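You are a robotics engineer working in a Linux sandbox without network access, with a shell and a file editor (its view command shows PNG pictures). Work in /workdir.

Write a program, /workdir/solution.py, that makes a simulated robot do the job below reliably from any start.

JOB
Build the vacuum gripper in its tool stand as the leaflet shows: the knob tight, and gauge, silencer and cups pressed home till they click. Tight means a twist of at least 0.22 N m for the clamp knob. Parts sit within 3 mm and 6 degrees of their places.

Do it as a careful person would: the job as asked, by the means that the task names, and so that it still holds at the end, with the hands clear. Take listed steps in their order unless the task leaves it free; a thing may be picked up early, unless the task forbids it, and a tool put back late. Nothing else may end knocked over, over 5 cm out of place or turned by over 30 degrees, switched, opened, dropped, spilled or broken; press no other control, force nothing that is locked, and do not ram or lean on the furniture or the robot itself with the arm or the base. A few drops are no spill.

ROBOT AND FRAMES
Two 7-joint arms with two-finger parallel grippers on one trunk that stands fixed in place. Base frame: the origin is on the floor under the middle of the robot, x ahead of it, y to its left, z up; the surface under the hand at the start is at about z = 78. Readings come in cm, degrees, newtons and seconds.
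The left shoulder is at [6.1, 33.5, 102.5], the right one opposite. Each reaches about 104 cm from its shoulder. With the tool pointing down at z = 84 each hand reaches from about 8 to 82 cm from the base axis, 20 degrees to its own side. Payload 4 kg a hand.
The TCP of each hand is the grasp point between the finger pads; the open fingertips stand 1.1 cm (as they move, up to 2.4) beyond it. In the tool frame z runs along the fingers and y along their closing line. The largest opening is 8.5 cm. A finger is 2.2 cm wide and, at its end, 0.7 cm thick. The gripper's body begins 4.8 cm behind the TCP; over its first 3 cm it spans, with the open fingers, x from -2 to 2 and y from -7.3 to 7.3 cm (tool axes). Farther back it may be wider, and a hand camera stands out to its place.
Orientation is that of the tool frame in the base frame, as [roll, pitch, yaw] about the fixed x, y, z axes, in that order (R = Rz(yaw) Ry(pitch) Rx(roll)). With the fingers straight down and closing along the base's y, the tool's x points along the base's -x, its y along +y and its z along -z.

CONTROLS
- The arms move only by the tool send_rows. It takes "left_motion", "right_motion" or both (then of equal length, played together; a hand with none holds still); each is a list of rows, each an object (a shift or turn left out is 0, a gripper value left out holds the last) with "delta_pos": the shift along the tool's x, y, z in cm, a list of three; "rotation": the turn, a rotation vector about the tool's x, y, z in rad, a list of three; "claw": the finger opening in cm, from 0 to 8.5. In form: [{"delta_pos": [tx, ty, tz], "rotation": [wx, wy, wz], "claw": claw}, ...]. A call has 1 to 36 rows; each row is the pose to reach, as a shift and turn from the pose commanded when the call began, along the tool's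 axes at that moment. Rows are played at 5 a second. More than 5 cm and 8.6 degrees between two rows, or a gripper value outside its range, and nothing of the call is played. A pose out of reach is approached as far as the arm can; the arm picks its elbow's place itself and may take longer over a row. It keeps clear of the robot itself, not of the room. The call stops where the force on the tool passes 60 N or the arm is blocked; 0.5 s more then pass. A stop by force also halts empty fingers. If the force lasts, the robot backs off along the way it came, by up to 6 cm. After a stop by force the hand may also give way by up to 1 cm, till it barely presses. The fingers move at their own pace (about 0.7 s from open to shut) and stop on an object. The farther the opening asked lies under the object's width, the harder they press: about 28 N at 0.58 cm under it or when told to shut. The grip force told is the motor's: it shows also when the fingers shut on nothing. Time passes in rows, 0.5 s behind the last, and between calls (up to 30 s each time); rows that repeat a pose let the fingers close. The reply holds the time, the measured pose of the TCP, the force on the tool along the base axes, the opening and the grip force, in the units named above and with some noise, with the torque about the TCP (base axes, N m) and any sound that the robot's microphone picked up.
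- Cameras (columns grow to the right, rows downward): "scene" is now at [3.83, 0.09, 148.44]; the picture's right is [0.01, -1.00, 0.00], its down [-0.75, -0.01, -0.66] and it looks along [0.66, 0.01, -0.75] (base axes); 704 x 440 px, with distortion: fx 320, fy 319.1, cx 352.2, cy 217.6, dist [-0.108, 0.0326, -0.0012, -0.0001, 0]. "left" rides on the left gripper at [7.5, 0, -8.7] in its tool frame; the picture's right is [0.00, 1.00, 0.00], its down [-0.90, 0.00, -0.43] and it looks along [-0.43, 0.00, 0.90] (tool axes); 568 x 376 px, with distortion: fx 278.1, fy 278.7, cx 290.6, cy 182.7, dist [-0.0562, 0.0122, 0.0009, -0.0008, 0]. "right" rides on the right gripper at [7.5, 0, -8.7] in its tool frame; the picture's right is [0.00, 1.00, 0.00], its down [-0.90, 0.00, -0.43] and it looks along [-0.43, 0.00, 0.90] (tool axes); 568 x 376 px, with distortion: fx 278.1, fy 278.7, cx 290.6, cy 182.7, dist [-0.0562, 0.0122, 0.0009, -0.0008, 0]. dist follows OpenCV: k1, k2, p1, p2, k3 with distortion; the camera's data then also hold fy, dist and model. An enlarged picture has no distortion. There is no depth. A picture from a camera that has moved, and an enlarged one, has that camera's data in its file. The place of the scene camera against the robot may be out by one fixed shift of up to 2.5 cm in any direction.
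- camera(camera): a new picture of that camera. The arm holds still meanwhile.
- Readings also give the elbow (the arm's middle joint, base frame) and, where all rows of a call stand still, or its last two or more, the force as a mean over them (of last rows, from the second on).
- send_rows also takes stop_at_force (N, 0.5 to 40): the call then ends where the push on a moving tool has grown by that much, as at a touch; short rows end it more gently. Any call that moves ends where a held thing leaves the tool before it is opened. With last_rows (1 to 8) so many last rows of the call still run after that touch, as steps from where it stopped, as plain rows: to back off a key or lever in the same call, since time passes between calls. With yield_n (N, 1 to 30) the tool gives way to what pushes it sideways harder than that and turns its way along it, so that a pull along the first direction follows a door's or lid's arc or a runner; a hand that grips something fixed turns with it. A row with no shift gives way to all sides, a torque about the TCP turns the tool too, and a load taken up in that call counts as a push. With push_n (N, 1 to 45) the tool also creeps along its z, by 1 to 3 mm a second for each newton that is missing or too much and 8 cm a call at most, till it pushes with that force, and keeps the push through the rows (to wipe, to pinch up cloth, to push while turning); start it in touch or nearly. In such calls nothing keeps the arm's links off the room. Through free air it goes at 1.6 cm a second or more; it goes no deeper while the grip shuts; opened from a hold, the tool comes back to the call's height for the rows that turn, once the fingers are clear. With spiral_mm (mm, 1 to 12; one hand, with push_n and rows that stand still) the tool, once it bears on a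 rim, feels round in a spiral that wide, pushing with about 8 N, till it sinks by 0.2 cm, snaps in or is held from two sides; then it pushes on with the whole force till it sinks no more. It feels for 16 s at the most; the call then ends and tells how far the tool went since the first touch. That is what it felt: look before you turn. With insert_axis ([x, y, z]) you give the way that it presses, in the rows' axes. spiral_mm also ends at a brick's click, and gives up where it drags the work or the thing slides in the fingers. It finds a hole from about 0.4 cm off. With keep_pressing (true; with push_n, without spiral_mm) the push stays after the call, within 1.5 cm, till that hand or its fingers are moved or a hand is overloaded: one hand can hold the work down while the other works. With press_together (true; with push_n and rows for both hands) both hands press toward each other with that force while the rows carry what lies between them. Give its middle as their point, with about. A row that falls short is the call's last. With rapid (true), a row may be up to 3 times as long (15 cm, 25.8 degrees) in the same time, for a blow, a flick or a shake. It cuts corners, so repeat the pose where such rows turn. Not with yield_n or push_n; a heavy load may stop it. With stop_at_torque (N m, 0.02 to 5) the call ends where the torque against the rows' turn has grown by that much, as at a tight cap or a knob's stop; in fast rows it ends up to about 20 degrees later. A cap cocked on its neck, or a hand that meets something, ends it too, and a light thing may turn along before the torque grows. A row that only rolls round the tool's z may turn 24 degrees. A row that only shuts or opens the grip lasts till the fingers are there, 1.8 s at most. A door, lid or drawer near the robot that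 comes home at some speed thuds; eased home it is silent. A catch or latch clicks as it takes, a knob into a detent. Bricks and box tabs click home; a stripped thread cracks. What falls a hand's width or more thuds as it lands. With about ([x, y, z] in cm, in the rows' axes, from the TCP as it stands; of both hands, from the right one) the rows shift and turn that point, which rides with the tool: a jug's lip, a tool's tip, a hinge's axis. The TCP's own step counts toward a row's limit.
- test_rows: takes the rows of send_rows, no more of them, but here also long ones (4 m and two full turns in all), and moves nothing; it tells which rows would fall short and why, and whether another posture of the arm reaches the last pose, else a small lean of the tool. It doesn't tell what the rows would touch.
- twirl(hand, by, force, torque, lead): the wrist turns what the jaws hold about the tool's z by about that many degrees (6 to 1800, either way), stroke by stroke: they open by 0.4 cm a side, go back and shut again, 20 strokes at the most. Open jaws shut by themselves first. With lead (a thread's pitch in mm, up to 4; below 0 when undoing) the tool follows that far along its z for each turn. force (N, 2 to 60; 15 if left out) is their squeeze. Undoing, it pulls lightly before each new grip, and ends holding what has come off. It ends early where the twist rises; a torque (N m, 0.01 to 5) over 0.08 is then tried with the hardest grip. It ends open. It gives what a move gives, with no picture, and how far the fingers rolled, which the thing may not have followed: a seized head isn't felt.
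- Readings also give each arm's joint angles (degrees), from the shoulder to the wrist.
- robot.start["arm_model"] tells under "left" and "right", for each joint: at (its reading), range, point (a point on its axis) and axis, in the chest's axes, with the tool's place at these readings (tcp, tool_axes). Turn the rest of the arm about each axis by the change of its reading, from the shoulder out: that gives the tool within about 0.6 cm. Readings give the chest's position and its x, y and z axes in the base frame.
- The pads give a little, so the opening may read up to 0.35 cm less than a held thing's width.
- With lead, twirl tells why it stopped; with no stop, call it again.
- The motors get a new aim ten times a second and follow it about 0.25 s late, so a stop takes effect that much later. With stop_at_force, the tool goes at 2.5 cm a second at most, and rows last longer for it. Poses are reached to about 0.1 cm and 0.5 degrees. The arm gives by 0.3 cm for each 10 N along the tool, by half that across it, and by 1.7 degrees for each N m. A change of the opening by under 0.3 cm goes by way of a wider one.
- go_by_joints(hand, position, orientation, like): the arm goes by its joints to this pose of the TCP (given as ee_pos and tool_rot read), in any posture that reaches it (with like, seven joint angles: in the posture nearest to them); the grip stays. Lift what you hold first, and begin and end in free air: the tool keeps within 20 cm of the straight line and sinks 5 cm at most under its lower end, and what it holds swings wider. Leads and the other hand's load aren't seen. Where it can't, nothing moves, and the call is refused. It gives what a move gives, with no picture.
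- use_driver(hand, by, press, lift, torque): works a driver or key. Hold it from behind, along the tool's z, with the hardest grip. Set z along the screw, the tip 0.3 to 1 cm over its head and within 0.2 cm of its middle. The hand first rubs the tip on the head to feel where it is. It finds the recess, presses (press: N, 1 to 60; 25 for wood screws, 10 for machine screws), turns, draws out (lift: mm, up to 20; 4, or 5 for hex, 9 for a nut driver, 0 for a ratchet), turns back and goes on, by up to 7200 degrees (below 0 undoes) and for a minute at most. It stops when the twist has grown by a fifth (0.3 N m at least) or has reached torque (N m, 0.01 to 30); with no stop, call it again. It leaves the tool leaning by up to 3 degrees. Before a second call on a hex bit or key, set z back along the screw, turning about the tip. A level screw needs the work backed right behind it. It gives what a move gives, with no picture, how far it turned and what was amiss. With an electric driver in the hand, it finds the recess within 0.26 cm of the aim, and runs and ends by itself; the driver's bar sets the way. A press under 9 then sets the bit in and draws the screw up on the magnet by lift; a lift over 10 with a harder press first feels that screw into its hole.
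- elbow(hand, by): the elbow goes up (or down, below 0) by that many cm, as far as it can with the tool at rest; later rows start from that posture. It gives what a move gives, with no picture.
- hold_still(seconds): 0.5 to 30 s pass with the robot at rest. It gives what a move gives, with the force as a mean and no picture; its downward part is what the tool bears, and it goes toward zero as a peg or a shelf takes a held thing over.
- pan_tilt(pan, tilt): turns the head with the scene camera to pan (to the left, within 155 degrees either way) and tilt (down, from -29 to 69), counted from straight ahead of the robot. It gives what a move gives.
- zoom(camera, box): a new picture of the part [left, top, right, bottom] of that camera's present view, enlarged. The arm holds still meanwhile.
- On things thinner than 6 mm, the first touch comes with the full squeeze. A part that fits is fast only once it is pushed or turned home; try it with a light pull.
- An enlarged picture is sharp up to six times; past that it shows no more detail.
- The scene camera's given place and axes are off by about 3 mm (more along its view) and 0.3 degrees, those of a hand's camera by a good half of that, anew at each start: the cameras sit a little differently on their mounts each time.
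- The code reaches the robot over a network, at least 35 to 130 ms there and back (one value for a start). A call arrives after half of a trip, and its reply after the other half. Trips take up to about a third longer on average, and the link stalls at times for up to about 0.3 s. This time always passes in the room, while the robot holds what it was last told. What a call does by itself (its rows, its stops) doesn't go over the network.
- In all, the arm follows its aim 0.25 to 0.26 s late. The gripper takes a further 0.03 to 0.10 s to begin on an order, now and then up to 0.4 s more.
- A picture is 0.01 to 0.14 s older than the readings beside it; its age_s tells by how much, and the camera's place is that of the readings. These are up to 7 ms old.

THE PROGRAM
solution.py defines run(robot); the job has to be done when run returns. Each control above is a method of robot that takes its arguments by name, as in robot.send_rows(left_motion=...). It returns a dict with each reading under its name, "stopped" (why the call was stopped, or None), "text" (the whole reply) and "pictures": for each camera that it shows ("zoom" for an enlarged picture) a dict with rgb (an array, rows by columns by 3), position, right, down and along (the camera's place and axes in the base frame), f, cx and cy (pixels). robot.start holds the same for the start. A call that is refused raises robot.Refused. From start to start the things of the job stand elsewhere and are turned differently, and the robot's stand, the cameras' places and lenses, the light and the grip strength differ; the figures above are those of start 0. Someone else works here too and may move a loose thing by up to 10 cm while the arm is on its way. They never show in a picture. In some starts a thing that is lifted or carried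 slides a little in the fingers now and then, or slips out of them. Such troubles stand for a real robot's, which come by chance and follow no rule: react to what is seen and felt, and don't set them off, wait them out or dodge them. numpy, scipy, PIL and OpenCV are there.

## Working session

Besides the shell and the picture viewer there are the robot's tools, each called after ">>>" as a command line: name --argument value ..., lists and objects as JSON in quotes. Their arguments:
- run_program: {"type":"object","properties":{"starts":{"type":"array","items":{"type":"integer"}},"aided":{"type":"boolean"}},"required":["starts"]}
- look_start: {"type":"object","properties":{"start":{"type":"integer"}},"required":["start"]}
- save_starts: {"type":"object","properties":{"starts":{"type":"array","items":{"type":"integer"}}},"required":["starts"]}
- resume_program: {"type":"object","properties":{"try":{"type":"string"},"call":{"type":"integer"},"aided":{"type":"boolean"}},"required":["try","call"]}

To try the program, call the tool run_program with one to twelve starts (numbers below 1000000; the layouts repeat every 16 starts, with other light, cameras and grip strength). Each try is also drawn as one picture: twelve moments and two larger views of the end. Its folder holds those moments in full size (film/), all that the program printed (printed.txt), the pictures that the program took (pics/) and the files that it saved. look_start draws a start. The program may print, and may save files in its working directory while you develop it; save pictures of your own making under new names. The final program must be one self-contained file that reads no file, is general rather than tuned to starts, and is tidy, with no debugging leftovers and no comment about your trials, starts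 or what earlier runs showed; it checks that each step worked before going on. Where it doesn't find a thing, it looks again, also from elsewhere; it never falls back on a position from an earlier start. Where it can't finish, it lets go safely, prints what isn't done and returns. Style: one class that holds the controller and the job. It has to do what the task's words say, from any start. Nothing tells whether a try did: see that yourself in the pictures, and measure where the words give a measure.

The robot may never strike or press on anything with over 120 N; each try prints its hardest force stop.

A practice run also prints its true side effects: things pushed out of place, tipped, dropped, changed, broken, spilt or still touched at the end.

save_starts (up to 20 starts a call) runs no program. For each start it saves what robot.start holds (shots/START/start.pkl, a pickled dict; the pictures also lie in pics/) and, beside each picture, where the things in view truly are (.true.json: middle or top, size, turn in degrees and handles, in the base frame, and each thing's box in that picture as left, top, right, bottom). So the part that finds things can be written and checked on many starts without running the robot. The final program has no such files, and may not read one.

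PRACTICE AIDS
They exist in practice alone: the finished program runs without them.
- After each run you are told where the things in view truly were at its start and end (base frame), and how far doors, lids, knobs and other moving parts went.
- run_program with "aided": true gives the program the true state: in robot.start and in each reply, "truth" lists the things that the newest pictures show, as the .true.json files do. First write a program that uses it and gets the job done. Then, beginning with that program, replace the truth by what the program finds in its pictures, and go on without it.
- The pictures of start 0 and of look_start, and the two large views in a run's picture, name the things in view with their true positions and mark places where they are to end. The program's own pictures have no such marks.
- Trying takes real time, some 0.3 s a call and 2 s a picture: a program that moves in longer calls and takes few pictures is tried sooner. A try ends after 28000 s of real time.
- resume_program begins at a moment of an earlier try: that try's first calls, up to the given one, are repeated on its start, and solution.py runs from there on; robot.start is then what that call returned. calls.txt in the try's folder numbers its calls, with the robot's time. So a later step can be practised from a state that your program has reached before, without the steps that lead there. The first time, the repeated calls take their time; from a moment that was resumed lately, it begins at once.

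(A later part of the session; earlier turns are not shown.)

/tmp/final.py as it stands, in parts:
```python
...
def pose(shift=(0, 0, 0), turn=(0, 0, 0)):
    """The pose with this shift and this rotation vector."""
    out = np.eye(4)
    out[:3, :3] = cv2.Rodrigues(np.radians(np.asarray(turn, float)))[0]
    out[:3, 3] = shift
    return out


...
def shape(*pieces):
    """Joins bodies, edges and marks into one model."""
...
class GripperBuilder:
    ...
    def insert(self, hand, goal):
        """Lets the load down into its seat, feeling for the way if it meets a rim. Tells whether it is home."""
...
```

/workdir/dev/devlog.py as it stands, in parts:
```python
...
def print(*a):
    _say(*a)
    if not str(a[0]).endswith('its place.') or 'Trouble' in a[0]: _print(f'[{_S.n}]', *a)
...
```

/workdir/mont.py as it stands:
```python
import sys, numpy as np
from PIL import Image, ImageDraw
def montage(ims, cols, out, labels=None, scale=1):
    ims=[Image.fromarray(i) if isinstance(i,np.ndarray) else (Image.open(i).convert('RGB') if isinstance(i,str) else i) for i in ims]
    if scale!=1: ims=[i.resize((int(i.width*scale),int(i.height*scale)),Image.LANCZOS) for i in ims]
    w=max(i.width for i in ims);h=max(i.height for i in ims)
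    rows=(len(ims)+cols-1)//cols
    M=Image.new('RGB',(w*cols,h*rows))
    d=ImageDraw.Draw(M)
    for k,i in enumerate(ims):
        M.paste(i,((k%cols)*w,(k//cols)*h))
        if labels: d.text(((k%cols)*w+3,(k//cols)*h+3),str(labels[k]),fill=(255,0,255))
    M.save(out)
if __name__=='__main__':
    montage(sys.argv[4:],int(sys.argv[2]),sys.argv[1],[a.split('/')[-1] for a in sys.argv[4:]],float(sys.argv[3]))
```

```bash
cd /workdir; cut -c1-260 runs/018_start110/dev.txt | sed -n '1,200p' | grep -n -A60 -m1 'plan silencer' | head -90
```

```text
74:[221 575s] plan silencer right c12.5 hold(0, 0, 2.9) take [55.3 -8.2 82.6] y-165 lean[  3. -10.] -> seat [62.7 14.7 85.9] y-149 lean[ 5. -9.] (7.5s)
75-[226 589s]   locate silencer [55.69 -8.17 78.3 ] y0.0 t0.0 moved [ 0.11 -0.03  0.04] m0.92 c0.83
76-[226 589s] plan silencer left c10.6 hold(0, 0, 2.9) take [55.7 -8.2 82.6] y30 lean[0. 0.] -> seat [62.9 14.8 85.9] y-179 lean[0. 0.] (4.1s)
77-[236 624s] Trouble: the silencer does not sit in the fingers as it should.
78-[242 642s] elbow {'hand': 'left', 'by': 25} ->  {}
79-[249 651s] recovered cup [ 53. -26.] t0 1.76; sleeve [42. -9.] t0 1.73; sleeve [60. -7.] t0 1.69; cup [58. -3.] t0 1.65; sleeve [ 65. -24.] t0 1.63; silencer [33.  0.] t0 1.62; cup [42.  6.] t0 1.58; sleeve [43.  1.] t0 1.55; cup [ 65. -18.] t0 1.51; silencer 
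80-[249 651s] plan silencer left c3.4 hold(0, 0, 2.9) take [33.   0.  82.2] y15 lean[ 0. -0.] -> seat [62.9 14.8 85.9] y-179 lean[0. 0.] (4.1s)
81-[254 669s]   locate silencer [33.04  0.08 78.12] y1.1 t0.0 moved [-0.02  0.06  0.22] m0.78 c0.91
82-[254 669s] plan silencer left c3.4 hold(0, 0, 2.9) take [33.   0.1 82.5] y31 lean[-0.  0.] -> seat [62.9 14.8 85.9] y-179 lean[0. 0.] (4.3s)
83-[262 694s]   grip [ 0.11  0.   -0.11] [ 0.  0. -0.] [0.5  0.59 0.38] w 1.74 42.3
84-[262 694s]   host block [0.06 0.02 0.  ] [ 0.   0.  -0.1] 0.83
85-[264 696s] heard snap
86-[264 698s]   insert True err [0.11 0.01 0.33] F [-0.8 -0.3  2. ] calls 2
87-[269 702s]   locate silencer [63.   14.84 81.84] y151.1 t0.0 moved [ 0.05 -0.02  0.27] m0.80 c0.92
88-[269 702s]   host block [-0.04 -0.02  0.  ] [ 0.  0. -0.] 0.84
89-[269 702s]   seat error [ 0.06 -0.03  0.27] y105.3 t0.0
90-[269 702s] Trouble: the silencer is not seen in its place.
91-[277 715s] recovered cup [ 53. -26.] t0 1.76; sleeve [42. -9.] t0 1.73; sleeve [60. -7.] t0 1.69; cup [58. -3.] t0 1.65; sleeve [ 65. -24.] t0 1.63; silencer [63. 15.] t0 1.62; cup [42.  6.] t0 1.58; sleeve [43.  1.] t0 1.55; cup [ 65. -18.] t0 1.51; silencer 
92-[277 715s] plan silencer left c8.8 hold(0, 0, 2.9) take [63.  14.8 86.2] y46 lean[ 0. -0.] -> seat [62.9 14.8 85.9] y-149 lean[0. 0.] (10.3s)
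93-[282 738s]   locate silencer [62.82 14.78 81.71] y152.4 t2.0 moved [-0.18 -0.07 -0.14] m0.74 c0.93
94-[282 738s]   host block [-0.01  0.07  0.  ] [0.  0.  0.2] 0.85
95-[282 738s]   seat error [-0.11 -0.04  0.14] y106.4 t2.0
96-[282 738s] plan silencer left c9.7 hold(0, 0, 2.9) take [62.9 14.9 86. ] y-148 lean[-2.  0.] -> seat [62.9 14.9 85.9] y-149 lean[0. 0.] (4.9s)
97-[288 756s] heard pop
98-[289 758s] elbow {'hand': 'left', 'by': 25} ->  {}
99-[292 762s]   grip [-0.01 -0.   -0.  ] [ 0.  0. -0.] [0.53 0.41 0.37] w 1.76 41.8
100-[292 762s]   host block [ 0.04 -0.04  0.  ] [ 0.   0.  -0.7] 0.84
101-[294 763s] heard snap
102-[294 766s]   insert True err [ 0.02 -0.1   0.16] F [-1.9  0.4  2.7] calls 2
103-[299 770s]   locate silencer [63.14 14.83 81.94] y150.4 t0.0 moved [ 0.17 -0.01  0.37] m0.67 c0.91
104-[299 770s]   host block [-0.01 -0.    0.  ] [ 0.   0.  -1.3] 0.79
105-[299 770s]   seat error [0.12 0.01 0.37] y106.4 t0.0
106-[299 770s] Trouble: the silencer is not seen in its place.
107-[307 784s] recovered cup [ 53. -26.] t0 1.76; sleeve [42. -9.] t0 1.73; sleeve [60. -7.] t0 1.69; cup [58. -3.] t0 1.65; sleeve [ 65. -24.] t0 1.63; cup [42.  6.] t0 1.58; sleeve [43.  1.] t0 1.55; cup [ 65. -18.] t0 1.51; silencer [41. -9.] t0 1.08
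108-[307 784s] plan silencer left c11.6 hold(0, 0, 2.9) take [41.2 -8.5 82.5] y150 lean[-3. -4.] -> seat [62.9 14.7 85.9] y-151 lean[ 2. -4.] (6.7s)
109-[312 806s]   locate silencer [41.35 -8.59 78.22] y-0.0 t0.0 moved [ 0.05 -0.05 -0.01] m0.01 c0.16
110-[312 806s] Trouble: the silencer is not where it was seen.
111-[322 826s] recovered cup [ 53. -26.] t0 1.76; sleeve [42. -9.] t0 1.76; sleeve [60. -7.] t0 1.69; cup [58. -3.] t0 1.65; sleeve [ 65. -24.] t0 1.63; cup [42.  6.] t1 1.59; sleeve [43.  1.] t0 1.55; cup [ 65. -18.] t0 1.51; cup [ 67. -18.] t68 1.07
112-[378 927s] elbow {'hand': 'left', 'by': 25} ->  {}
113-[417 987s] plan silencer left c21.6 hold(0, 0, 2.9) take [43.7 -8.7 82.5] y90 lean[-0. -0.] -> seat [63.1 14.7 85.9] y134 lean[0. 0.] (6.1s)
114-[422 1003s]   locate silencer [43.41 -8.22 77.86] y0.0 t0.0 moved [-0.25  0.5  -0.34] m0.14 c0.16
115-[422 1003s] Trouble: the silencer is not where it was seen.
116-[431 1019s] recovered cup [ 53. -26.] t0 1.76; sleeve [42. -9.] t0 1.76; sleeve [43.  1.] t0 1.74; cup [42.  7.] t0 1.74; cup [58. -3.] t0 1.73; sleeve [60. -7.] t0 1.72; cup [ 65. -18.] t0 1.71; sleeve [ 65. -24.] t0 1.70; cup [ 67. -18.] t67 1.07; sleeve [ 6
117-[480 1096s] elbow {'hand': 'left', 'by': 25} ->  {}
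118-[503 1130s] plan silencer left c24.4 hold(0, 0, 2.9) take [42.8 -8.1 82.5] y60 lean[0. 0.] -> seat [63.1 14.7 85.9] y134 lean[0. 0.] (10.3s)
119-[510 1156s]   locate silencer [43.08 -7.86 77.82] y0.0 t0.0 moved [ 0.23  0.21 -0.35] m0.16 c0.11
120-[510 1156s] Trouble: the silencer is not where it was seen.
121-[520 1173s] recovered cup [ 53. -26.] t0 1.76; sleeve [42. -9.] t0 1.76; cup [42.  7.] t0 1.75; cup [ 65. -18.] t0 1.74; sleeve [43.  1.] t0 1.74; cup [58. -3.] t0 1.73; sleeve [60. -7.] t0 1.72; sleeve [ 65. -24.] t0 1.70; cup [ 67. -18.] t66 1.10; sleeve [ 4
122-[576 1270s] elbow {'hand': 'left', 'by': 25} ->  {}
123-[624 1357s] plan silencer left c26.0 hold(0, 0, 2.9) take [43.8  1.5 82.4] y-165 lean[  5. -19.] -> seat [62.7 15.1 85.8] y134 lean[-14. -14.] (40.8s)
124-[631 1399s]   locate silencer [44.48  1.56 78.13] y-0.0 t0.0 moved [ 0.23 -0.08  0.  ] m0.07 c0.15
125-[631 1399s] Trouble: the silencer is not where it was seen.
126-[639 1413s] recovered cup [ 53. -26.] t0 1.76; sleeve [42. -9.] t0 1.76; cup [42.  7.] t0 1.75; cup [ 65. -18.] t0 1.74; sleeve [43.  1.] t0 1.74; cup [58. -3.] t0 1.73; sleeve [60. -7.] t0 1.72; sleeve [ 65. -24.] t0 1.71; cup [ 67. -18.] t66 1.10; silencer [
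127-[639 1413s] plan silencer left c22.8 hold(0, 0, 2.9) take [40.8 -8.3 82.4] y165 lean[ -5. -19.] -> seat [62.7 15.1 85.8] y134 lean[-14. -14.] (27.5s)
128-[644 1452s]   locate silencer [41.28 -8.19 78.15] y-0.0 t0.0 moved [ 0.02  0.24 -0.05] m0.07 c0.27
129-[644 1452s] Trouble: the silencer is not where it was seen.
130-[654 1468s] recovered cup [ 53. -26.] t0 1.76; sleeve [42. -9.] t0 1.76; cup [42.  7.] t0 1.75; cup [ 65. -18.] t0 1.74; sleeve [43.  1.] t0 1.74; cup [58. -3.] t0 1.73; sleeve [60. -7.] t0 1.72; sleeve [ 65. -24.] t0 1.71; cup [ 67. -18.] t66 1.10; sleeve [ 6
131-[654 1468s] plan silencer right c33.2 hold(0, 0, 2.9) take [ 64.8 -22.4  82.4] y-90 lean[-5. -0.] -> TABLE [33.1  0.1 82.3] y-130 lean[-4.  3.] (20.0s)
132-[659 1505s]   locate silencer [ 64.66 -23.13  78.04] y-0.2 t7.4 moved [-0.09 -0.59 -0.09] m0.33 c0.42
133-[659 1505s] Trouble: the silencer is not where it was seen.
134-[666 1514s] recovered cup [ 53. -26.] t0 1.76; sleeve [42. -9.] t0 1.76; cup [42.  7.] t0 1.75; cup [ 65. -18.] t0 1.74; sleeve [43.  1.] t0 1.74; cup [58. -3.] t0 1.73; sleeve [60. -7.] t0 1.72; sleeve [ 65. -24.] t0 1.71; sleeve [ 64. -38.] t84 1.03; sleeve 
```

```bash
cd /workdir; cut -c1-300 runs/018_start105/dev.txt | head -150
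```

```text
[63 108s]   locate stand [69.7   9.78 78.05] y88.1 t0.0 moved [-0. -0. -0.] m0.90 c0.78
[74 132s] elbow {'hand': 'right', 'by': 25} ->  {}
[86 151s] calib True [69.74  9.79 77.99] y88.0 t0.0 [(array([ 7.47,  0.09, -8.8 ]), array([-0.01, -0.09, -0.03])), (array([ 7.6 , -0.13, -8.96]), array([ 0.06,  0.05, -0.19]))] floor 77.99
[86 151s] survey 19985 sleeve [55. 22.] t0 1.67; cup [60.  7.] t0 1.66; sleeve [61. -8.] t0 1.65; knob [82. -5.] t0 1.65; gauge [ 76. -25.] t1 1.63; cup [ 65. -22.] t0 1.62; cup [53. 14.] t0 1.62; block [58. 45.] t0 1.58; cup [ 73. -17.] t1 1.58; sleeve [ 70. -22.] t0 1.56; black [73. 40.] t1 1.31; 
[86 151s] plan flange left c11.1 hold(0, 0, 3.8) take [79.9 31.  83.2] y-164 lean[ 3. -9.] -> seat [69.7 10.  84. ] y103 lean[-10.  -2.] (0.3s)
[93 193s]   locate flange [79.77 31.03 78.18] y21.9 t6.4 moved [-0.28 -0.03  0.15] m0.88 c0.97
[93 193s] plan flange left c9.4 hold(0, 0, 3.8) take [80.  30.9 83.4] y-158 lean[ 5. -8.] -> seat [69.7 10.2 84. ] y88 lean[-15.   1.] (0.3s)
[101 210s]   grip [ 0.    0.04 -0.01] [-0.  -1.   0.1] [0.76 0.78 0.79] w 0.79 26.8
[101 210s]   host stand [0.02 0.04 0.  ] [ 0. -0.  0.] 0.93
[103 214s]   insert True err [ 0.01  0.   -0.06] F [-0.2  0.3  0.5] calls 2
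[108 218s]   locate flange [69.7   9.74 78.73] y-92.3 t0.2 moved [ 0.01 -0.06 -0.06] m0.95 c0.97
[108 218s]   host stand [ 0.01 -0.    0.  ] [0. 0. 0.] 0.91
[108 218s]   seat error [-0.07 -0.01 -0.06] y179.6 t0.2
[108 218s] The tool flange is in its place.
[108 218s] plan block left c12.6 hold(0, 0, 1.5) take [58.2 44.9 81.4] y105 lean[-8.  8.] -> seat [69.7  9.9 83.3] y88 lean[-5.  0.] (1.4s)
[113 226s]   locate block [58.1  44.69 78.45] y104.3 t0.0 moved [0.12 0.01 0.1 ] m0.97 c0.56
[113 226s] plan block left c11.5 hold(0, 0, 1.5) take [58.3 44.7 81.4] y104 lean[-2. 10.] -> seat [69.7  9.7 83.2] y88 lean[0. 0.] (1.1s)
[121 241s]   grip [-0.01  0.1   0.25] [ 0.1  0.  -0. ] [0.62 0.82 0.82] w 3.46 26.9
[121 241s]   host flange [0. 0. 0.] [ 0.  0. -0.] 0.0
[123 248s]   insert True err [-0.02  0.    0.01] F [-0.9 -0.3 -2.2] calls 2
[128 252s]   locate block [69.73  9.71 80.27] y87.7 t0.0 moved [ 0.03 -0.04  0.08] m0.95 c0.73
[128 252s]   host flange [-0.02 -0.02  0.  ] [0. 0. 0.] 0.94
[128 252s]   seat error [-0.02 -0.01  0.08] y-0.0 t0.0
[128 252s] The ejector block is in its place.
[128 252s] plan black left c16.7 hold(-2.8, 0, 0.9) take [73.3 37.5 81.2] y88 lean[-10.   6.] -> seat [71.4  7.9 85.5] y133 lean[-7. -7.] (3.7s)
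[133 262s]   locate black [73.11 40.1  78.45] y88.3 t0.0 moved [-0.09  0.08  0.14] m0.91 c0.80
[133 262s] plan black left c13.2 hold(-1.3, 0, 0.9) take [73.2 38.5 81.4] y-92 lean[10.  5.] -> seat [68.7 10.9 85.6] y133 lean[-7. -7.] (2.1s)
[142 284s]   grip [-0.08 -0.01  0.19] [-0.  -0.   0.3] [0.67 0.77 0.77] w 2.23 26.8
[142 284s]   host block [ 0.01 -0.01  0.  ] [ 0.  0. -0.] 0.82
[144 290s]   insert True err [-0.03 -0.04 -0.08] F [-0.6  0.5  0.4] calls 2
[149 294s]   locate black [69.75  9.63 82.49] y-47.0 t0.0 moved [ 0.02 -0.09 -0.1 ] m0.81 c0.79
[149 294s]   host block [-0.01  0.    0.  ] [0.  0.  0.1] 0.92
[149 294s]   seat error [-0.07  0.04 -0.1 ] y-179.8 t0.0
[149 294s] The black cross arm is in its place.
[149 294s] plan orange left c16.3 hold(4.3, 0, 0.9) take [66.9 44.4 81.4] y88 lean[ 5. 10.] -> seat [66.8  6.8 85.6] y-137 lean[-3.  4.] (2.7s)
[154 302s]   locate orange [66.45 40.24 78.39] y88.2 t0.0 moved [ 0.03  0.04 -0.05] m0.84 c0.84
[154 302s] plan orange left c15.8 hold(4.3, 0, 0.9) take [66.9 44.4 81.4] y88 lean[ 5. 10.] -> seat [66.8  6.7 85.7] y-137 lean[-3.  4.] (2.6s)
[162 321s]   grip [-0.07  0.1   0.28] [-0.1 -0.   0. ] [0.62 0.8  0.84] w 2.2 26.8
[162 321s]   host black [ 0.07 -0.06  0.  ] [ 0.  0. -0.] 0.86
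[164 326s]   insert True err [ 0.07 -0.06 -0.11] F [-0.8 -0.6  0.1] calls 2
[169 330s]   locate orange [69.77  9.71 82.71] y-136.4 t0.3 moved [ 0.02 -0.01  0.12] m0.87 c0.67
[169 330s]   host black [0.01 0.02 0.  ] [0.  0.  0.1] 0.82
[169 330s]   seat error [-0.04  0.03  0.12] y0.5 t0.3
[169 330s] The orange cross arm is in its place.
[169 330s] plan knob right c35.2 hold(0, 0, 1.2) take [81.1 -5.2 80.9] y-135 lean[ 14. -14.] -> TABLE [47.5  0.3 80.8] y145 lean[-11. -16.] (0.9s)
[176 346s]   locate knob [81.69 -4.72 78.18] y0.0 t0.2 moved [0.19 0.03 0.11] m0.85 c0.83
[176 346s] plan knob right c31.1 hold(0, 0, 1.2) take [81.3 -5.1 81. ] y-135 lean[ 14. -14.] -> TABLE [41.4  0.2 80.8] y165 lean[ -5. -19.] (0.7s)
[184 362s]   grip [-0.01  0.01  0.  ] [0.  0.  0.7] [0.85 0.83 0.88] w 3.4 26.4
[187 368s] plan knob left c3.1 hold(0, 0, 1.2) take [42.   0.1 81.1] y-165 lean[ 0. -0.] -> seat [69.7  9.7 86.9] y163 lean[0. 0.] (0.2s)
[188 368s] elbow {'hand': 'right', 'by': 25} ->  {}
[195 382s]   locate knob [41.99  0.06 78.12] y-60.2 t0.0 moved [-0.01 -0.02 -0.07] m0.90 c0.94
[195 382s] plan knob left c0.1 hold(0, 0, 1.2) take [42.   0.1 81. ] y-165 lean[-0. -0.] -> seat [69.7  9.7 86.9] y73 lean[0. 0.] (0.2s)
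[203 398s]   grip [-0.09  0.03  0.17] [ 0. -0. -0.] [0.76 0.91 0.91] w 3.3 26.7
[203 398s]   host flange [0.01 0.03 0.  ] [ 0.  0. -0.] 0.72
[205 402s]   insert True err [0.03 0.06 0.76] F [-0.3  0.3  0.6] calls 2
[206 402s] twirl {'hand': 'left', 'by': 800, 'force': 15, 'torque': 0.34, 'lead': 1.25} ->  {'fingers rolled': 800.0, 'strokes': 5}
[208 464s] twirl {'hand': 'left', 'by': 800, 'force': 15, 'torque': 0.34, 'lead': 1.25} ->  {'fingers rolled': 720.0, 'strokes': 5}
[210 524s] twirl {'hand': 'left', 'by': 800, 'force': 15, 'torque': 0.34, 'lead': 1.25} -> the twist at the wrist rose to the torque asked for {'fingers rolled': 656.0, 'strokes': 6}
[215 596s]   locate knob [69.68  9.78 84.08] y177.7 t0.0 moved [-0.01  0.04  0.09] m0.87 c0.95
[215 596s]   host flange [0.03 0.03 0.  ] [0. 0. 0.] 0.92
[215 596s]   seat error [ 0.01 -0.02  0.09] y90.0 t0.0
[215 596s] The clamp knob is in its place.
[215 596s] plan gauge right c11.5 hold(0, 0, 3.3) take [ 75.4 -24.6  83.3] y165 lean[ -3. -10.] -> seat [69.4  3.8 86.5] y-107 lean[10. -3.] (0.4s)
[218 602s] elbow {'hand': 'right', 'by': 25} ->  {}
[223 610s]   locate gauge [ 75.72 -24.73  78.48] y-94.8 t0.0 moved [ 0.02 -0.07  0.09] m0.99 c0.89
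[223 610s] plan gauge right c17.1 hold(0, 0, 3.3) take [ 75.4 -24.7  83.4] y175 lean[ -1. -10.] -> seat [69.2  4.1 86.5] y178 lean[ -0. -10.] (0.8s)
[231 625s]   grip [ 0.01 -0.    0.01] [-0.   0.  -0.5] [0.87 0.89 0.89] w 3.14 26.8
[231 625s]   host block [0.07 0.02 0.  ] [0. 0. 1.] 0.94
[233 626s] heard snap
[233 628s]   insert True err [0.04 0.04 0.24] F [0.3 0.2 0.8] calls 2
[238 633s]   locate gauge [69.61  4.17 81.83] y-91.1 t0.0 moved [ 0.01 -0.01  0.24] m0.98 c0.85
[238 633s]   host block [-0.02  0.03  0.  ] [0.  0.  0.1] 0.89
[238 633s]   seat error [ 0.02 -0.03  0.24] y180.0 t0.0
[238 633s] The vacuum gauge is in its place.
[238 633s] plan silencer right c86.0 hold(0, 0, 2.9) take [67.5 -7.2 80.6] y-107 lean[ 51. -16.] -> seat [68.2 15.  85.7] y14 lean[  8. -34.] (3.8s)
[243 646s]   locate silencer [68.83 -3.26 79.27] y71.9 t93.0 moved [0.17 0.04 0.41] m0.26 c0.51
[243 646s] Trouble: the silencer is not where it was seen.
[244 646s] elbow {'hand': 'right', 'by': 25} ->  {}
[251 660s] recovered sleeve [55. 22.] t0 1.67; cup [60.  7.] t0 1.66; sleeve [61. -8.] t0 1.65; cup [ 65. -22.] t0 1.62; cup [53. 14.] t0 1.62; sleeve [ 71. -22.] t0 1.60; cup [ 73. -17.] t1 1.58; sleeve [80.  6.] t0 1.26; sleeve [54. 22.] t88 1.11; sleeve [ 70. -35.] t104 1.07
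[338 834s] plan silencer left c11.7 hold(0, 0, 2.9) take [56.8 22.9 82.5] y-150 lean[ 0. -0.] -> seat [69.8 15.4 85.9] y179 lean[0. 0.] (5.8s)
[343 851s]   locate silencer [56.43 22.69 77.76] y0.0 t1.3 moved [-0.39 -0.18 -0.41] m0.24 c0.47
[343 851s] Trouble: the silencer is not where it was seen.
[351 864s] recovered sleeve [61. -8.] t0 1.70; cup [ 73. -17.] t0 1.68; sleeve [ 71. -22.] t0 1.68; sleeve [55. 22.] t0 1.67; cup [60.  7.] t0 1.66; cup [ 65. -22.] t0 1.65; cup [53. 14.] t0 1.63; sleeve [80.  6.] t0 1.26; sleeve [ 70. -35.] t104 1.07; sleeve [ 72. -40.] t92 0.98; sleeve [ 51. -40.]
[379 907s] plan silencer right c82.2 hold(0, 0, 2.9) take [67.7 -7.2 80.6] y-103 lean[ 52. -12.] -> seat [69.4 13.8 85.7] y74 lean[ 34. -10.] (5.8s)
[386 930s]   locate silencer [68.73 -3.35 79.21] y79.5 t91.7 moved [ 0.17 -0.08  0.27] m0.25 c0.55
[386 930s] Trouble: the silencer is not where it was seen.
[387 930s] elbow {'hand': 'right', 'by': 25} ->  {}
[394 941s] recovered sleeve [61. -8.] t0 1.70; cup [ 73. -17.] t0 1.68; sleeve [ 71. -22.] t0 1.68; sleeve [55. 22.] t0 1.67; cup [60.  7.] t0 1.66; cup [ 65. -22.] t0 1.65; cup [53. 14.] t0 1.64; sleeve [80.  6.] t0 1.26; sleeve [ 70. -35.] t104 1.07; sleeve [ 72. -40.] t92 0.98; sleeve [ 51. -40.]
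[450 1030s] elbow {'hand': 'left', 'by': 25} ->  {}
[466 1056s] plan silencer left c17.5 hold(0, 0, 2.9) take [60.4 -6.6 82.5] y120 lean[0. 0.] -> seat [69.8 15.4 85.9] y179 lean[0. 0.] (2.5s)
[473 1074s]   locate silencer [60.23 -6.53 78.19] y-0.0 t0.0 moved [-0.12  0.05  0.02] m0.05 c0.08
[473 1074s] Trouble: the silencer is not where it was seen.
[480 1083s] recovered sleeve [61. -8.] t0 1.72; cup [ 73. -17.] t0 1.68; sleeve [ 71. -22.] t0 1.68; sleeve [55. 22.] t0 1.67; cup [60.  7.] t0 1.66; cup [ 65. -23.] t0 1.66; cup [53. 14.] t0 1.65; sleeve [80.  6.] t0 1.26; sleeve [ 70. -35.] t92 1.11; sleeve [ 72. -42.] t93 1.00; sleeve [ 72. -40.]
[501 1111s] plan silencer right c55.6 hold(0, 0, 2.9) take [68.8 -7.2 80.9] y-91 lean[43. -1.] -> TABLE [33.9 -1.6 81.8] y120 lean[43. 25.] (2.5s)
[508 1131s]   locate silencer [68.72 -3.36 79.64] y127.8 t92.3 moved [-0.11 -0.07  0.39] m0.78 c0.83
[508 1131s] plan silencer right c50.8 hold(0, 0, 2.9) take [68.7 -7.3 81.3] y-90 lean[47.  0.] -> TABLE [35.2 -0.1 81.9] y2 lean[  1. -45.] (2.5s)
[509 1131s] elbow {'hand': 'right', 'by': 25} ->  {}
[517 1154s]   grip [-0.  0.  0.] [ 0.  -0.  -0.7] [0.91 0.82 0.82] w 1.7 26.7
[520 1160s] plan silencer left c9.9 hold(0, 0, 2.9) take [37.   0.1 82.4] y30 lean[-0. -0.] -> seat [69.8 15.4 85.9] y179 lean[0. 0.] (2.9s)
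[521 1160s] elbow {'hand': 'right', 'by': 25} ->  {}
[529 1180s]   locate silencer [37.28  0.08 78.16] y-0.9 t0.0 moved [ 0.26 -0.03  0.07] m0.82 c0.85
[529 1180s] plan silencer left c6.9 hold(0, 0, 2.9) take [37.3  0.1 82.5] y29 lean[-0. -0.] -> seat [69.8 15.4 85.9] y179 lean[0. 0.] (3.1s)
[537 1200s]   grip [ 0. -0.  0.] [-0.  0. -0.] [0.68 0.58 0.43] w 1.79 26.7
[537 1200s]   host block [ 0.03 -0.    0.  ] [0. 0. 0.] 0.96
[539 1201s] heard snap
[539 1204s]   insert True err [0.11 0.02 0.27] F [0.  1.2 0.7] calls 2
[544 1208s]   locate silencer [69.86 15.37 81.8 ] y149.3 t0.0 moved [ 0.07 -0.01  0.2 ] m0.91 c0.94
[544 1208s]   host block [-0.03 -0.03  0.  ] [0.  0.  0.1] 0.91
[544 1208s]   seat error [ 0.02 -0.04  0.2 ] y60.3 t0.0
[544 1208s] The silencer is in its place.
[544 1208s] plan sleeve left c0.4 hold(0, 0, 1.0) take [55.4 22.2 80.8] y-180 lean[-0. -0.] -> seat [64.6  4.8 86.8] y-151 lean[0. 0.] (3.5s)
[549 1216s]   locate sleeve [55.58 22.29 78.2 ] y0.6 t0.2 moved [0.15 0.12 0.19] m0.94 c0.92
[549 1216s] plan sleeve left c0.4 hold(0, 0, 1.0) take [55.6 22.3 81. ] y151 lean[ 0. -0.] -> seat [64.6  4.8 86.8] y149 lean[0. 0.] (0.7s)
[550 1216s] elbow {'hand': 'left', 'by': 25} ->  {}
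[558 1230s]   grip [0.01 0.03 0.13] [0. 0. 0.] [0.81 0.88 0.85] w 1.77 26.9
[558 1230s]   host orange [ 0.03 -0.09  0.  ] [0.  0.  0.9] 0.94
[560 1235s]   insert True err [ 0.05 -0.02  0.04] F [-0.2  0.5  0.1] calls 2
[565 1240s]   locate sleeve [64.62  4.67 84.11] y-0.5 t0.3 moved [ 0.08 -0.05  0.12] m0.91 c0.29
[565 1240s] Trouble: the spacer sleeve is not seen in its place.
[572 1251s] recovered sleeve [61. -8.] t0 1.72; cup [ 73. -17.] t0 1.68; sleeve [ 71. -22.] t0 1.68; sleeve [65.  5.] t0 1.67; cup [60.  7.] t0 1.66; cup [ 65. -23.] t0 1.66; cup [53. 14.] t0 1.65; sleeve [80.  6.] t0 1.26; sleeve [ 70. -35.] t92 1.11; sleeve [ 72. -42.] t93 1.00; sleeve [ 72. -40.]
[572 1251s] plan sleeve left c1.1 hold(0, 0, 1.0) take [64.5  4.7 86.8] y44 lean[0. 0.] -> seat [64.8 15.  86.8] y178 lean[0. 0.] (3.5s)
[577 1267s]   locate sleeve [64.58  4.69 84.04] y-0.5 t0.0 moved [ 0.03 -0.02  0.05] m0.92 c0.26
[577 1267s] Trouble: the spacer sleeve is not where it was seen.
[584 1274s] recovered sleeve [61. -8.] t0 1.72; cup [ 73. -17.] t0 1.68; sleeve [ 71. -22.] t0 1.68; cup [60.  7.] t0 1.66; cup [ 65. -23.] t0 1.66; cup [53. 14.] t0 1.65; sleeve [80.  6.] t0 1.26; sleeve [ 70. -35.] t92 1.11; sleeve [ 72. -42.] t93 1.00; sleeve [ 72. -40.] t92 0.98; sleeve [ 57. -3
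[584 1274s] plan sleeve left c1.5 hold(0, 0, 1.0) take [61.1 -7.5 81.2] y45 lean[0. 0.] -> seat [64.8 15.  86.8] y-107 lean[0. 0.] (3.1s)
[589 1290s]   locate sleeve [60.97 -7.56 78.4 ] y0.0 t0.0 moved [-0.08 -0.04  0.05] m0.98 c0.51
[589 1290s] plan sleeve left c1.3 hold(0, 0, 1.0) take [61.  -7.6 81.2] y45 lean[ 0. -0.] -> seat [64.8 15.  86.8] y148 lean[0. 0.] (0.5s)
[597 1309s]   grip [-0.01  0.03 -0.  ] [0. 0. 0.] [0.9 0.9 0.9] w 1.72 26.8
[597 1309s]   host black [ 0.01 -0.03  0.  ] [0.  0.  1.2] 0.86
[599 1314s]   insert True err [-0.02  0.02 -0.02] F [0.  0.3 1.2] calls 2
[604 1318s]   locate sleeve [64.71 14.9  83.97] y104.3 t0.0 moved [-0.    0.01 -0.02] m0.87 c0.70
[604 1318s]   host black [-0.01  0.02  0.  ] [ 0.   0.  -0.3] 0.84
[604 1318s]   seat error [ 0.01  0.02 -0.02] y-29.7 t0.0
[604 1318s] The spacer sleeve is in its place.
[604 1318s] plan sleeve left c10.3 hold(0, 0, 1.0) take [79.1  6.  80.9] y-165 lean[  4. -15.] -> seat [74.3  4.8 86.8] y149 lean[ -8. -13.] (10.9s)
[609 1335s]   locate sleeve [79.77  6.1  78.05] y0.0 t0.0 moved [0.24 0.02 0.01] m0.92 c0.88
[609 1335s] plan sleeve left c8.7 hold(0, 0, 1.0) take [79.3  6.  80.9] y-165 lean[  4. -14.] -> seat [74.3  4.8 86.8] y149 lean[ -8. -13.] (0.8s)
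[617 1349s]   grip [-0.02  0.02 -0.01] [0.  0.  0.8] [0.87 0.91 0.9 ] w 1.76 26.7
[617 1349s]   host black [0.05 0.06 0.  ] [ 0.   0.  -0.1] 0.78
[619 1353s]   insert True err [ 0.12 -0.04 -0.14] F [0.4 0.3 5.1] calls 2
[624 1358s]   locate sleeve [74.7   4.49 83.98] y-46.1 t0.0 moved [ 0.05 -0.03 -0.01] m0.90 c0.80
[624 1358s]   host black [-0.02 -0.01  0.  ] [ 0.   0.  -0.1] 0.83
[624 1358s]   seat error [-0.04 -0.02 -0.01] y-179.9 t0.0
[624 1358s] The spacer sleeve is in its place.
[624 1358s] plan sleeve right c45.1 hold(0, 0, 1.0) take [ 70.3 -20.9  81.2] y-75 lean[-24.  -6.] -> seat [64.3  4.  86.9] y74 lean[24. -7.] (33.8s)
[631 1401s]   locate sleeve [ 70.46 -21.38  78.47] y2.3 t0.0 moved [-0.07  0.26  0.15] m0.89 c0.75
[631 1401s] plan sleeve right c25.3 hold(0, 0, 1.0) take [ 69.7 -21.6  81.3] y-163 lean[  7. -24.] -> seat [74.2 14.4 86.9] y-151 lean[ 12. -22.] (13.0s)
[639 1431s]   grip [-0.2   0.   -0.11] [0.  0.  0.3] [0.28 0.8  0.79] w 1.74 27.0
[639 1431s]   host orange [-0.01  0.    0.  ] [ 0.   0.  -0.7] 0.83
[641 1436s]   insert True err [0.13 0.11 0.25] F [ 0.3 -0.1  7.4] calls 2
```

```bash
cd /workdir; ls runs/018_start105 runs/018_start105/pics | head -40; cat runs/018_start105/pics/243_zoom.json 2>/dev/null | head -30; cut -c1-220 runs/018_start97/dev.txt | grep -v 'host\|seat error' | sed -n '25,120p'
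```

```text
runs/018_start105:
calls.txt
dev.txt
film
film.png
log.pkl
pics
printed.txt
solution.py

runs/018_start105/pics:
000_left.json
000_left.png
000_right.json
000_right.png
000_scene.json
000_scene.png
007_zoom.json
007_zoom.png
010_zoom.json
010_zoom.png
012_zoom.json
012_zoom.png
016_zoom.json
016_zoom.png
018_zoom.json
018_zoom.png
020_zoom.json
020_zoom.png
024_zoom.json
024_zoom.png
026_zoom.json
026_zoom.png
029_zoom.json
029_zoom.png
033_zoom.json
033_zoom.png
035_zoom.json
035_zoom.png
037_zoom.json
[140 248s]   grip [-0.01  0.02 -0.01] [-0.  -0.1  0. ] [0.87 0.87 0.87] w 2.21 25.1
[142 253s]   insert True err [-0.03  0.01  0.05] F [0.2 0.3 1. ] calls 2
[147 258s]   locate black [56.68 -2.53 82.66] y-48.7 t0.0 moved [-0.02 -0.02  0.07] m0.80 c0.76
[147 258s] The black cross arm is in its place.
[147 258s] plan orange left c19.4 hold(-4.3, 0, 0.9) take [62.8 20.6 81. ] y134 lean[-4.  3.] -> seat [59.9  0.3 85.2] y-139 lean[0. 0.] (2.5s)
[152 266s]   locate orange [59.89 23.45 78.43] y134.4 t0.2 moved [ 0.18 -0.05  0.12] m0.95 c0.83
[152 266s] plan orange left c14.6 hold(-4.3, 0, 0.9) take [63.  20.5 81.2] y134 lean[-4.  4.] -> seat [59.9  0.3 85.4] y-139 lean[0. 0.] (1.7s)
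[160 282s]   grip [-0.02  0.06 -0.  ] [-0.   0.1  0.2] [0.76 0.79 0.78] w 2.24 24.7
[162 287s]   insert True err [0.03 0.02 0.05] F [0.8 0.5 0.3] calls 2
[167 291s]   locate orange [56.68 -2.46 82.55] y-138.6 t0.0 moved [ 0.01  0.05 -0.04] m0.87 c0.78
[167 291s] The orange cross arm is in its place.
[167 291s] plan knob left c0.5 hold(0, 0, 1.2) take [ 41.1 -12.9  80.9] y165 lean[ 0. -0.] -> seat [56.6 -2.4 86.9] y56 lean[0. 0.] (0.3s)
[172 298s]   locate knob [ 41.31 -12.94  78.1 ] y0.0 t0.0 moved [ 0.15 -0.    0.1 ] m0.94 c0.95
[172 298s] plan knob left c0.2 hold(0, 0, 1.2) take [ 41.3 -12.9  81. ] y165 lean[-0.  0.] -> seat [56.6 -2.4 86.9] y56 lean[0. 0.] (0.2s)
[178 309s] Trouble: the clamp knob was not gripped.
[188 329s] recovered knob [38. -6.] t0 1.73; cup [ 57. -33.] t0 1.71; sleeve [66. -2.] t0 1.70; sleeve [ 74. -13.] t0 1.65; gauge [ 63. -32.] t0 1.64; sleeve [ 48. -31.] t0 1.61; cup [ 49. -23.] t0 1.61; cup [47.  5.] t0
[188 329s] plan knob right c0.2 hold(0, 0, 1.2) take [38.2 -5.9 80.9] y-30 lean[ 0. -0.] -> seat [56.6 -2.4 86.9] y-154 lean[0. 0.] (0.1s)
[193 341s]   locate knob [38.33 -5.81 78.08] y-0.0 t0.0 moved [0.06 0.08 0.14] m0.94 c0.94
[193 341s] plan knob right c0.1 hold(0, 0, 1.2) take [38.3 -5.8 81. ] y-30 lean[-0. -0.] -> seat [56.6 -2.4 86.9] y-154 lean[0. 0.] (0.2s)
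[201 356s]   grip [-0.    0.03  0.  ] [0. 0. 0.] [0.91 0.89 0.88] w 3.37 24.7
[204 359s] send_rows {'push_n': 9} ->  {}
[204 360s]   insert True err [0.   0.07 1.08] F [ 1.8 -0.8  0.2] calls 3
[205 360s] twirl {'hand': 'right', 'by': 800, 'force': 15, 'torque': 0.34, 'lead': 1.25} ->  {'fingers rolled': 800.0, 'strokes': 6}
[207 423s] twirl {'hand': 'right', 'by': 800, 'force': 15, 'torque': 0.34, 'lead': 1.25} ->  {'fingers rolled': 800.0, 'strokes': 6}
[209 486s] twirl {'hand': 'right', 'by': 800, 'force': 15, 'torque': 0.34, 'lead': 1.25} ->  {'fingers rolled': 740.0, 'strokes': 5}
[211 546s] twirl {'hand': 'right', 'by': 800, 'force': 15, 'torque': 0.34, 'lead': 1.25} -> the twist at the wrist rose to the torque asked for {'fingers rolled': 59.0, 'strokes': 2}
[216 576s]   locate knob [56.69 -2.34 84.1 ] y-124.1 t0.0 moved [0.06 0.13 0.11] m0.93 c0.92
[216 576s] The clamp knob is in its place.
[216 576s] plan gauge right c4.2 hold(0, 0, 3.3) take [ 63.3 -31.9  83.1] y-165 lean[-0.  0.] -> seat [57.1  3.1 86.5] y101 lean[0. 0.] (0.9s)
[221 583s]   locate gauge [ 63.22 -31.81  78.4 ] y-25.0 t0.0 moved [-0.1   0.08  0.19] m0.99 c0.97
[221 583s] plan gauge right c4.0 hold(0, 0, 3.3) take [ 63.2 -31.8  83.3] y-175 lean[ 0. -0.] -> seat [57.1  3.1 86.5] y116 lean[0. 0.] (0.9s)
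[229 599s]   grip [0.01 0.03 0.01] [ 0. -0. -0.] [0.84 0.84 0.84] w 3.19 24.8
[231 601s] heard snap
[231 603s]   insert True err [0.02 0.04 0.07] F [ 0.1 -1.3  1.6] calls 2
[236 607s]   locate gauge [56.95  3.18 81.64] y-92.9 t0.0 moved [-0.    0.02  0.05] m0.94 c0.84
[236 607s] The vacuum gauge is in its place.
[236 607s] plan silencer right c9.4 hold(0, 0, 2.9) take [67.1 -5.7 82.4] y165 lean[-0.  0.] -> seat [56.3 -8.  85.9] y-93 lean[0. 0.] (3.8s)
[241 618s]   locate silencer [67.14 -5.75 77.95] y0.0 t0.0 moved [ 0.09 -0.   -0.08] m0.98 c0.89
[241 618s] plan silencer right c9.3 hold(0, 0, 2.9) take [67.1 -5.7 82.3] y165 lean[ 0. -0.] -> seat [56.3 -8.  85.9] y-93 lean[0. 0.] (4.5s)
[249 641s]   grip [-0.01  0.01 -0.  ] [ 0. -0. -0.] [0.72 0.51 0.63] w 1.75 25.3
[251 643s] heard snap
[251 645s]   insert True err [-0.01 -0.03  0.05] F [0.1 0.2 1.3] calls 2
[256 649s]   locate silencer [56.34 -7.93 81.68] y101.5 t0.0 moved [-0.03  0.04  0.09] m0.81 c0.94
[256 649s] The silencer is in its place.
[256 649s] plan sleeve right c0.5 hold(0, 0, 1.0) take [ 47.9 -31.1  81.1] y-150 lean[-0. -0.] -> seat [51.3 -7.2 86.8] y-49 lean[0. 0.] (4.2s)
[261 660s]   locate sleeve [ 47.91 -30.92  78.37] y0.0 t0.0 moved [0.01 0.14 0.08] m0.98 c0.66
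[261 660s] plan sleeve right c0.4 hold(0, 0, 1.0) take [ 47.9 -30.9  81.2] y-150 lean[ 0. -0.] -> seat [61.4 -7.8 86.8] y-153 lean[0. 0.] (1.6s)
[269 674s]   grip [-0.01  0.03 -0.01] [ 0. -0.  0.] [0.91 0.9  0.9 ] w 1.81 25.0
[271 679s]   insert True err [ 0.23 -0.07 -0.18] F [-0.2 -1.   6.6] calls 2
[276 684s]   locate sleeve [61.51 -7.76 84.06] y-2.9 t0.3 moved [ 0.08 -0.01  0.07] m0.91 c0.72
[276 684s] The spacer sleeve is in its place.
[276 684s] plan sleeve right c2.1 hold(0, 0, 1.0) take [ 73.8 -13.   81. ] y-180 lean[-0. -5.] -> seat [51.6  3.  86.8] y147 lean[-3. -4.] (3.7s)
[281 694s]   locate sleeve [ 74.17 -13.06  78.07] y-0.0 t0.3 moved [ 0.25 -0.02 -0.06] m0.99 c0.86
[281 694s] plan sleeve right c3.1 hold(0, 0, 1.0) take [ 74.  -13.1  80.9] y180 lean[ 0. -5.] -> seat [51.6  3.  86.8] y162 lean[-2. -5.] (1.6s)
[289 709s]   grip [0.01 0.03 0.01] [ 0.  -0.   0.4] [0.91 0.89 0.9 ] w 1.8 25.4
[291 714s]   insert True err [-0.04  0.22 -0.09] F [-1.9  1.2  7.2] calls 2
[296 719s]   locate sleeve [51.88  3.04 84.11] y-17.6 t0.2 moved [0.08 0.12 0.12] m0.95 c0.45
[296 719s] The spacer sleeve is in its place.
[296 719s] plan sleeve right c2.2 hold(0, 0, 1.0) take [66.1 -1.6 80.9] y165 lean[ 0. -0.] -> seat [51.3 -7.2 86.8] y161 lean[0. 0.] (2.8s)
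[301 727s]   locate sleeve [66.29 -1.64 78.13] y0.0 t0.0 moved [ 0.21 -0.02  0.1 ] m0.96 c0.82
[301 727s] plan sleeve right c2.8 hold(0, 0, 1.0) take [66.3 -1.6 81. ] y150 lean[0. 0.] -> seat [51.3 -7.2 86.8] y-154 lean[0. 0.] (2.3s)
[309 743s]   grip [0.03 0.03 0.01] [ 0. -0. -0.] [0.89 0.89 0.9 ] w 1.71 25.1
[311 748s]   insert True err [0.02 0.02 0.14] F [0.1 0.3 1.7] calls 2
[316 752s]   locate sleeve [51.12 -7.06 84.09] y55.7 t0.3 moved [-0.04  0.03  0.1 ] m0.96 c0.35
[316 752s] The spacer sleeve is in its place.
[316 752s] plan sleeve right c29.5 hold(0, 0, 1.0) take [68.3 -7.7 81.6] y75 lean[46.  5.] -> seat [62.2  0.  86.7] y-94 lean[45. -3.] (10.2s)
[321 771s]   locate sleeve [68.12 -4.82 79.15] y-90.2 t86.3 moved [-0.23  0.22 -0.18] m0.13 c0.00
[321 771s] Trouble: the spacer sleeve is not where it was seen.
[329 788s] recovered cup [ 57. -33.] t0 1.71; cup [ 49. -23.] t0 1.64; cup [47.  5.] t0 1.58; cup [ 66. -15.] t1 1.47; sleeve [ 45. -42.] t0 1.46
[329 788s] plan sleeve right c42.6 hold(0, 0, 1.0) take [ 45.3 -41.9  81.1] y-90 lean[-0. -0.] -> seat [62.1  2.3 86.8] y146 lean[0. 0.] (10.7s)
[334 813s]   locate sleeve [ 45.29 -41.62  78.54] y-0.0 t0.0 moved [-0.01  0.25  0.29] m0.95 c0.69
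[334 813s] plan sleeve right c41.0 hold(0, 0, 1.0) take [ 45.5 -41.6  81.4] y180 lean[0. 5.] -> seat [62.2  2.2 86.8] y131 lean[4. 3.] (10.2s)
[338 834s] Trouble: the hand was stopped above the spacer sleeve.
[345 845s] recovered cup [ 57. -33.] t0 1.71; cup [ 49. -23.] t0 1.64; cup [47.  5.] t0 1.58; sleeve [ 45. -42.] t0 1.47; cup [ 66. -15.] t1 1.47
[345 845s] plan sleeve right c27.4 hold(0, 0, 1.0) take [ 45.2 -41.8  81.1] y-90 lean[-0.  0.] -> seat [62.1  2.3 86.8] y-154 lean[0. 0.] (6.5s)
[350 866s]   locate sleeve [ 45.31 -41.67  78.4 ] y-0.0 t0.0 moved [0.08 0.11 0.07] m0.94 c0.72
[350 866s] plan sleeve right c27.4 hold(0, 0, 1.0) take [ 46.2 -41.4  81.3] y-165 lean[-8. 29.] -> seat [62.   1.4 86.8] y86 lean[30. -2.] (5.8s)
[356 882s] elbow {'hand': 'right', 'by': 25} ->  {}
[359 890s]   grip [-0.    0.03 -0.  ] [ 0.   0.  -0.5] [0.92 0.92 0.92] w 1.8 25.4
[361 895s]   insert True err [ 0.16  0.02 -0.08] F [0.4 0.8 5.7] calls 2
[366 900s]   locate sleeve [62.09  2.22 84.01] y-109.1 t0.0 moved [ 0.09 -0.02  0.02] m0.89 c0.59
[366 900s] The spacer sleeve is in its place.
[366 900s] plan cup right c0.4 hold(0, 0, 2.4) take [ 57.4 -32.6  81.8] y135 lean[0. 0.] -> seat [62.   2.2 89.2] y-154 lean[0. 0.] (0.7s)
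[371 906s]   locate cup [ 57.49 -32.54  78.43] y-0.0 t0.0 moved [0.11 0.02 0.07] m0.92 c0.99
[371 906s] plan cup right c0.0 hold(0, 0, 2.4) take [ 57.5 -32.5  81.9] y150 lean[0. 0.] -> seat [51.9  3.  89.2] y-93 lean[0. 0.] (0.2s)
[379 921s]   grip [0.04 0.03 0.01] [ 0. -0. -0.] [0.92 0.92 0.92] w 3.24 25.1
[381 922s] heard snap
[381 924s]   insert True err [0.03 0.09 0.04] F [-0.7 -1.8  0.8] calls 2
[386 929s]   locate cup [51.92  3.15 85.91] y115.7 t0.0 moved [0.03 0.06 0.12] m0.95 c0.99
[386 929s] The suction cup is in its place.
[386 929s] plan cup right c0.8 hold(0, 0, 2.4) take [ 48.6 -22.8  81.9] y-165 lean[0. 0.] -> seat [51.1 -7.2 89.2] y-109 lean[0. 0.] (0.7s)
[391 936s]   locate cup [ 48.74 -22.72  78.46] y0.0 t0.0 moved [0.15 0.06 0.01] m0.92 c0.99
[391 936s] plan cup right c0.3 hold(0, 0, 2.4) take [ 48.7 -22.7  81.9] y-165 lean[ 0. -0.] -> seat [61.3 -7.9 89.2] y176 lean[0. 0.] (0.2s)
[399 949s]   grip [0.09 0.03 0.02] [ 0. -0. -0.] [0.83 0.83 0.85] w 3.17 25.3
[401 950s] heard snap
[401 952s]   insert True err [ 0.19 -0.    0.16] F [-0.3 -1.   1.3] calls 2
```

```bash
cd /workdir; cat > dev/lv.py <<'EOF'
"""load views of a run: V = run_views(g, run)"""
import pickle, re, sys, numpy as np, cv2
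sys.path.insert(0,'/workdir/dev')
from util import *
from scipy.spatial.transform import Rotation
def final():
    g={}; exec(compile(open('/tmp/final.py').read(),'final','exec'),g); return g
class RV:
    def __init__(s,g,run):
        s.g=g; s.run='/workdir/runs/'+run
        s.start,s.log=pickle.load(open(s.run+'/log.pkl','rb'))
        s.txt=open(s.run+'/dev.txt').read().splitlines()
        line=[l for l in s.txt if ' calib True' in l][0]
        arr=[np.array([float(x) for x in a.split(',')]) for a in re.findall(r'array\(\[([^\]]*)\]\)',line)]
        s.mount={}
        for i,h in enumerate(('left','right')):
            m=g['MOUNT']@g['pose'](turn=arr[2*i+1]); m[:3,3]=arr[2*i]; s.mount[h]=m
        s.floor=float(line.split('floor')[1]); s.bal={}
        for h in ('left','right'):
            n=next(i+1 for i,(k,a,o) in enumerate(s.log) if k=='zoom' and a['camera']==h); s.view(n)
    def state(s,n):
        for k,a,o in s.log[:n][::-1]:
            if isinstance(o,dict) and 'left_ee_pos' in o: return o
        return s.start
    def zooms(s,lo=0,hi=10**6): return [i+1 for i,(k,a,o) in enumerate(s.log) if k=='zoom' and lo<=i+1<=hi]
    def view(s,n):
        g=s.g; k,a,o=s.log[n-1]; h=a['camera']; st=s.state(n)
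        pic=dict(o['pictures']['zoom']); pic['rgb']=cv2.imread(f'{s.run}/pics/{n:03d}_zoom.png')[...,::-1].copy()
        v=g['view_of'](pic); v.rgb=pic['rgb']; v.hand=h
        if h not in s.bal:
            t=np.median(v.image[:v.size[1]//2].reshape(-1,3),0); s.bal[h]=np.float32(g['TABLE_COLOUR']*t[1]/t)
        tool=np.eye(4); tool[:3,3]=st[h+'_ee_pos']; tool[:3,:3]=v.pose[:3,:3]@g['MOUNT'][:3,:3].T
        v.tool,v.pose,v.balance=tool,tool@s.mount[h],s.bal[h]
        v.width=st[h+'_width']; v.blockers=[(g['hand_model'](round(float(v.width),1),False),tool)]
        return v
def sheet(ims,out,cols=4,size=420):
    rows=(len(ims)+cols-1)//cols
    S=np.full((rows*size,cols*size,3),255,np.uint8)
    for i,im in enumerate(ims):
        if max(im.shape[:2])>size:
            k=size/max(im.shape[:2]); im=cv2.resize(im,None,fx=k,fy=k,interpolation=cv2.INTER_AREA)
        im=im[:size,:size]; S[i//cols*size:i//cols*size+im.shape[0],i%cols*size:i%cols*size+im.shape[1]]=im
    cv2.imwrite(out,S[...,::-1])
EOF
cat > dev/t12.py <<'EOF'
from lv import *
g=final(); pose=g['pose']; M=g['MODELS']
ims=[]
r=RV(g,'018_start110')
print(r.zooms(220,300))
for n in (224,226,236,262,267,269,297,299):
    if n in r.zooms(): ims.append(r.view(n).rgb)
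r=RV(g,'018_start105')
print(r.zooms(238,244),r.zooms(560,566))
for n in (241,243,563,565): ims.append(r.view(n).rgb)
sheet(ims,'/tmp/a.png',3,568)
EOF
cd dev && python3 t12.py
```

```text
[ WARN:0@0.832] global loadsave.cpp:275 findDecoder imread_('/workdir/runs/018_start110/pics/005_zoom.png'): can't open/read file: check file path/integrity
Traceback (most recent call last):
  File "/workdir/dev/t12.py", line 4, in <module>
    r=RV(g,'018_start110')
  File "/workdir/dev/lv.py", line 20, in __init__
    n=next(i+1 for i,(k,a,o) in enumerate(s.log) if k=='zoom' and a['camera']==h); s.view(n)
                                                                                   ~~~~~~^^^
  File "/workdir/dev/lv.py", line 28, in view
    pic=dict(o['pictures']['zoom']); pic['rgb']=cv2.imread(f'{s.run}/pics/{n:03d}_zoom.png')[...,::-1].copy()
                                                ~~~~~~~~~~~~~~~~~~~~~~~~~~~~~~~~~~~~~~~~~~~~^^^^^^^^^^
TypeError: 'NoneType' object is not subscriptable
```

View /tmp/a.png

```text
The path /tmp/a.png does not exist. Please provide a valid path.
```

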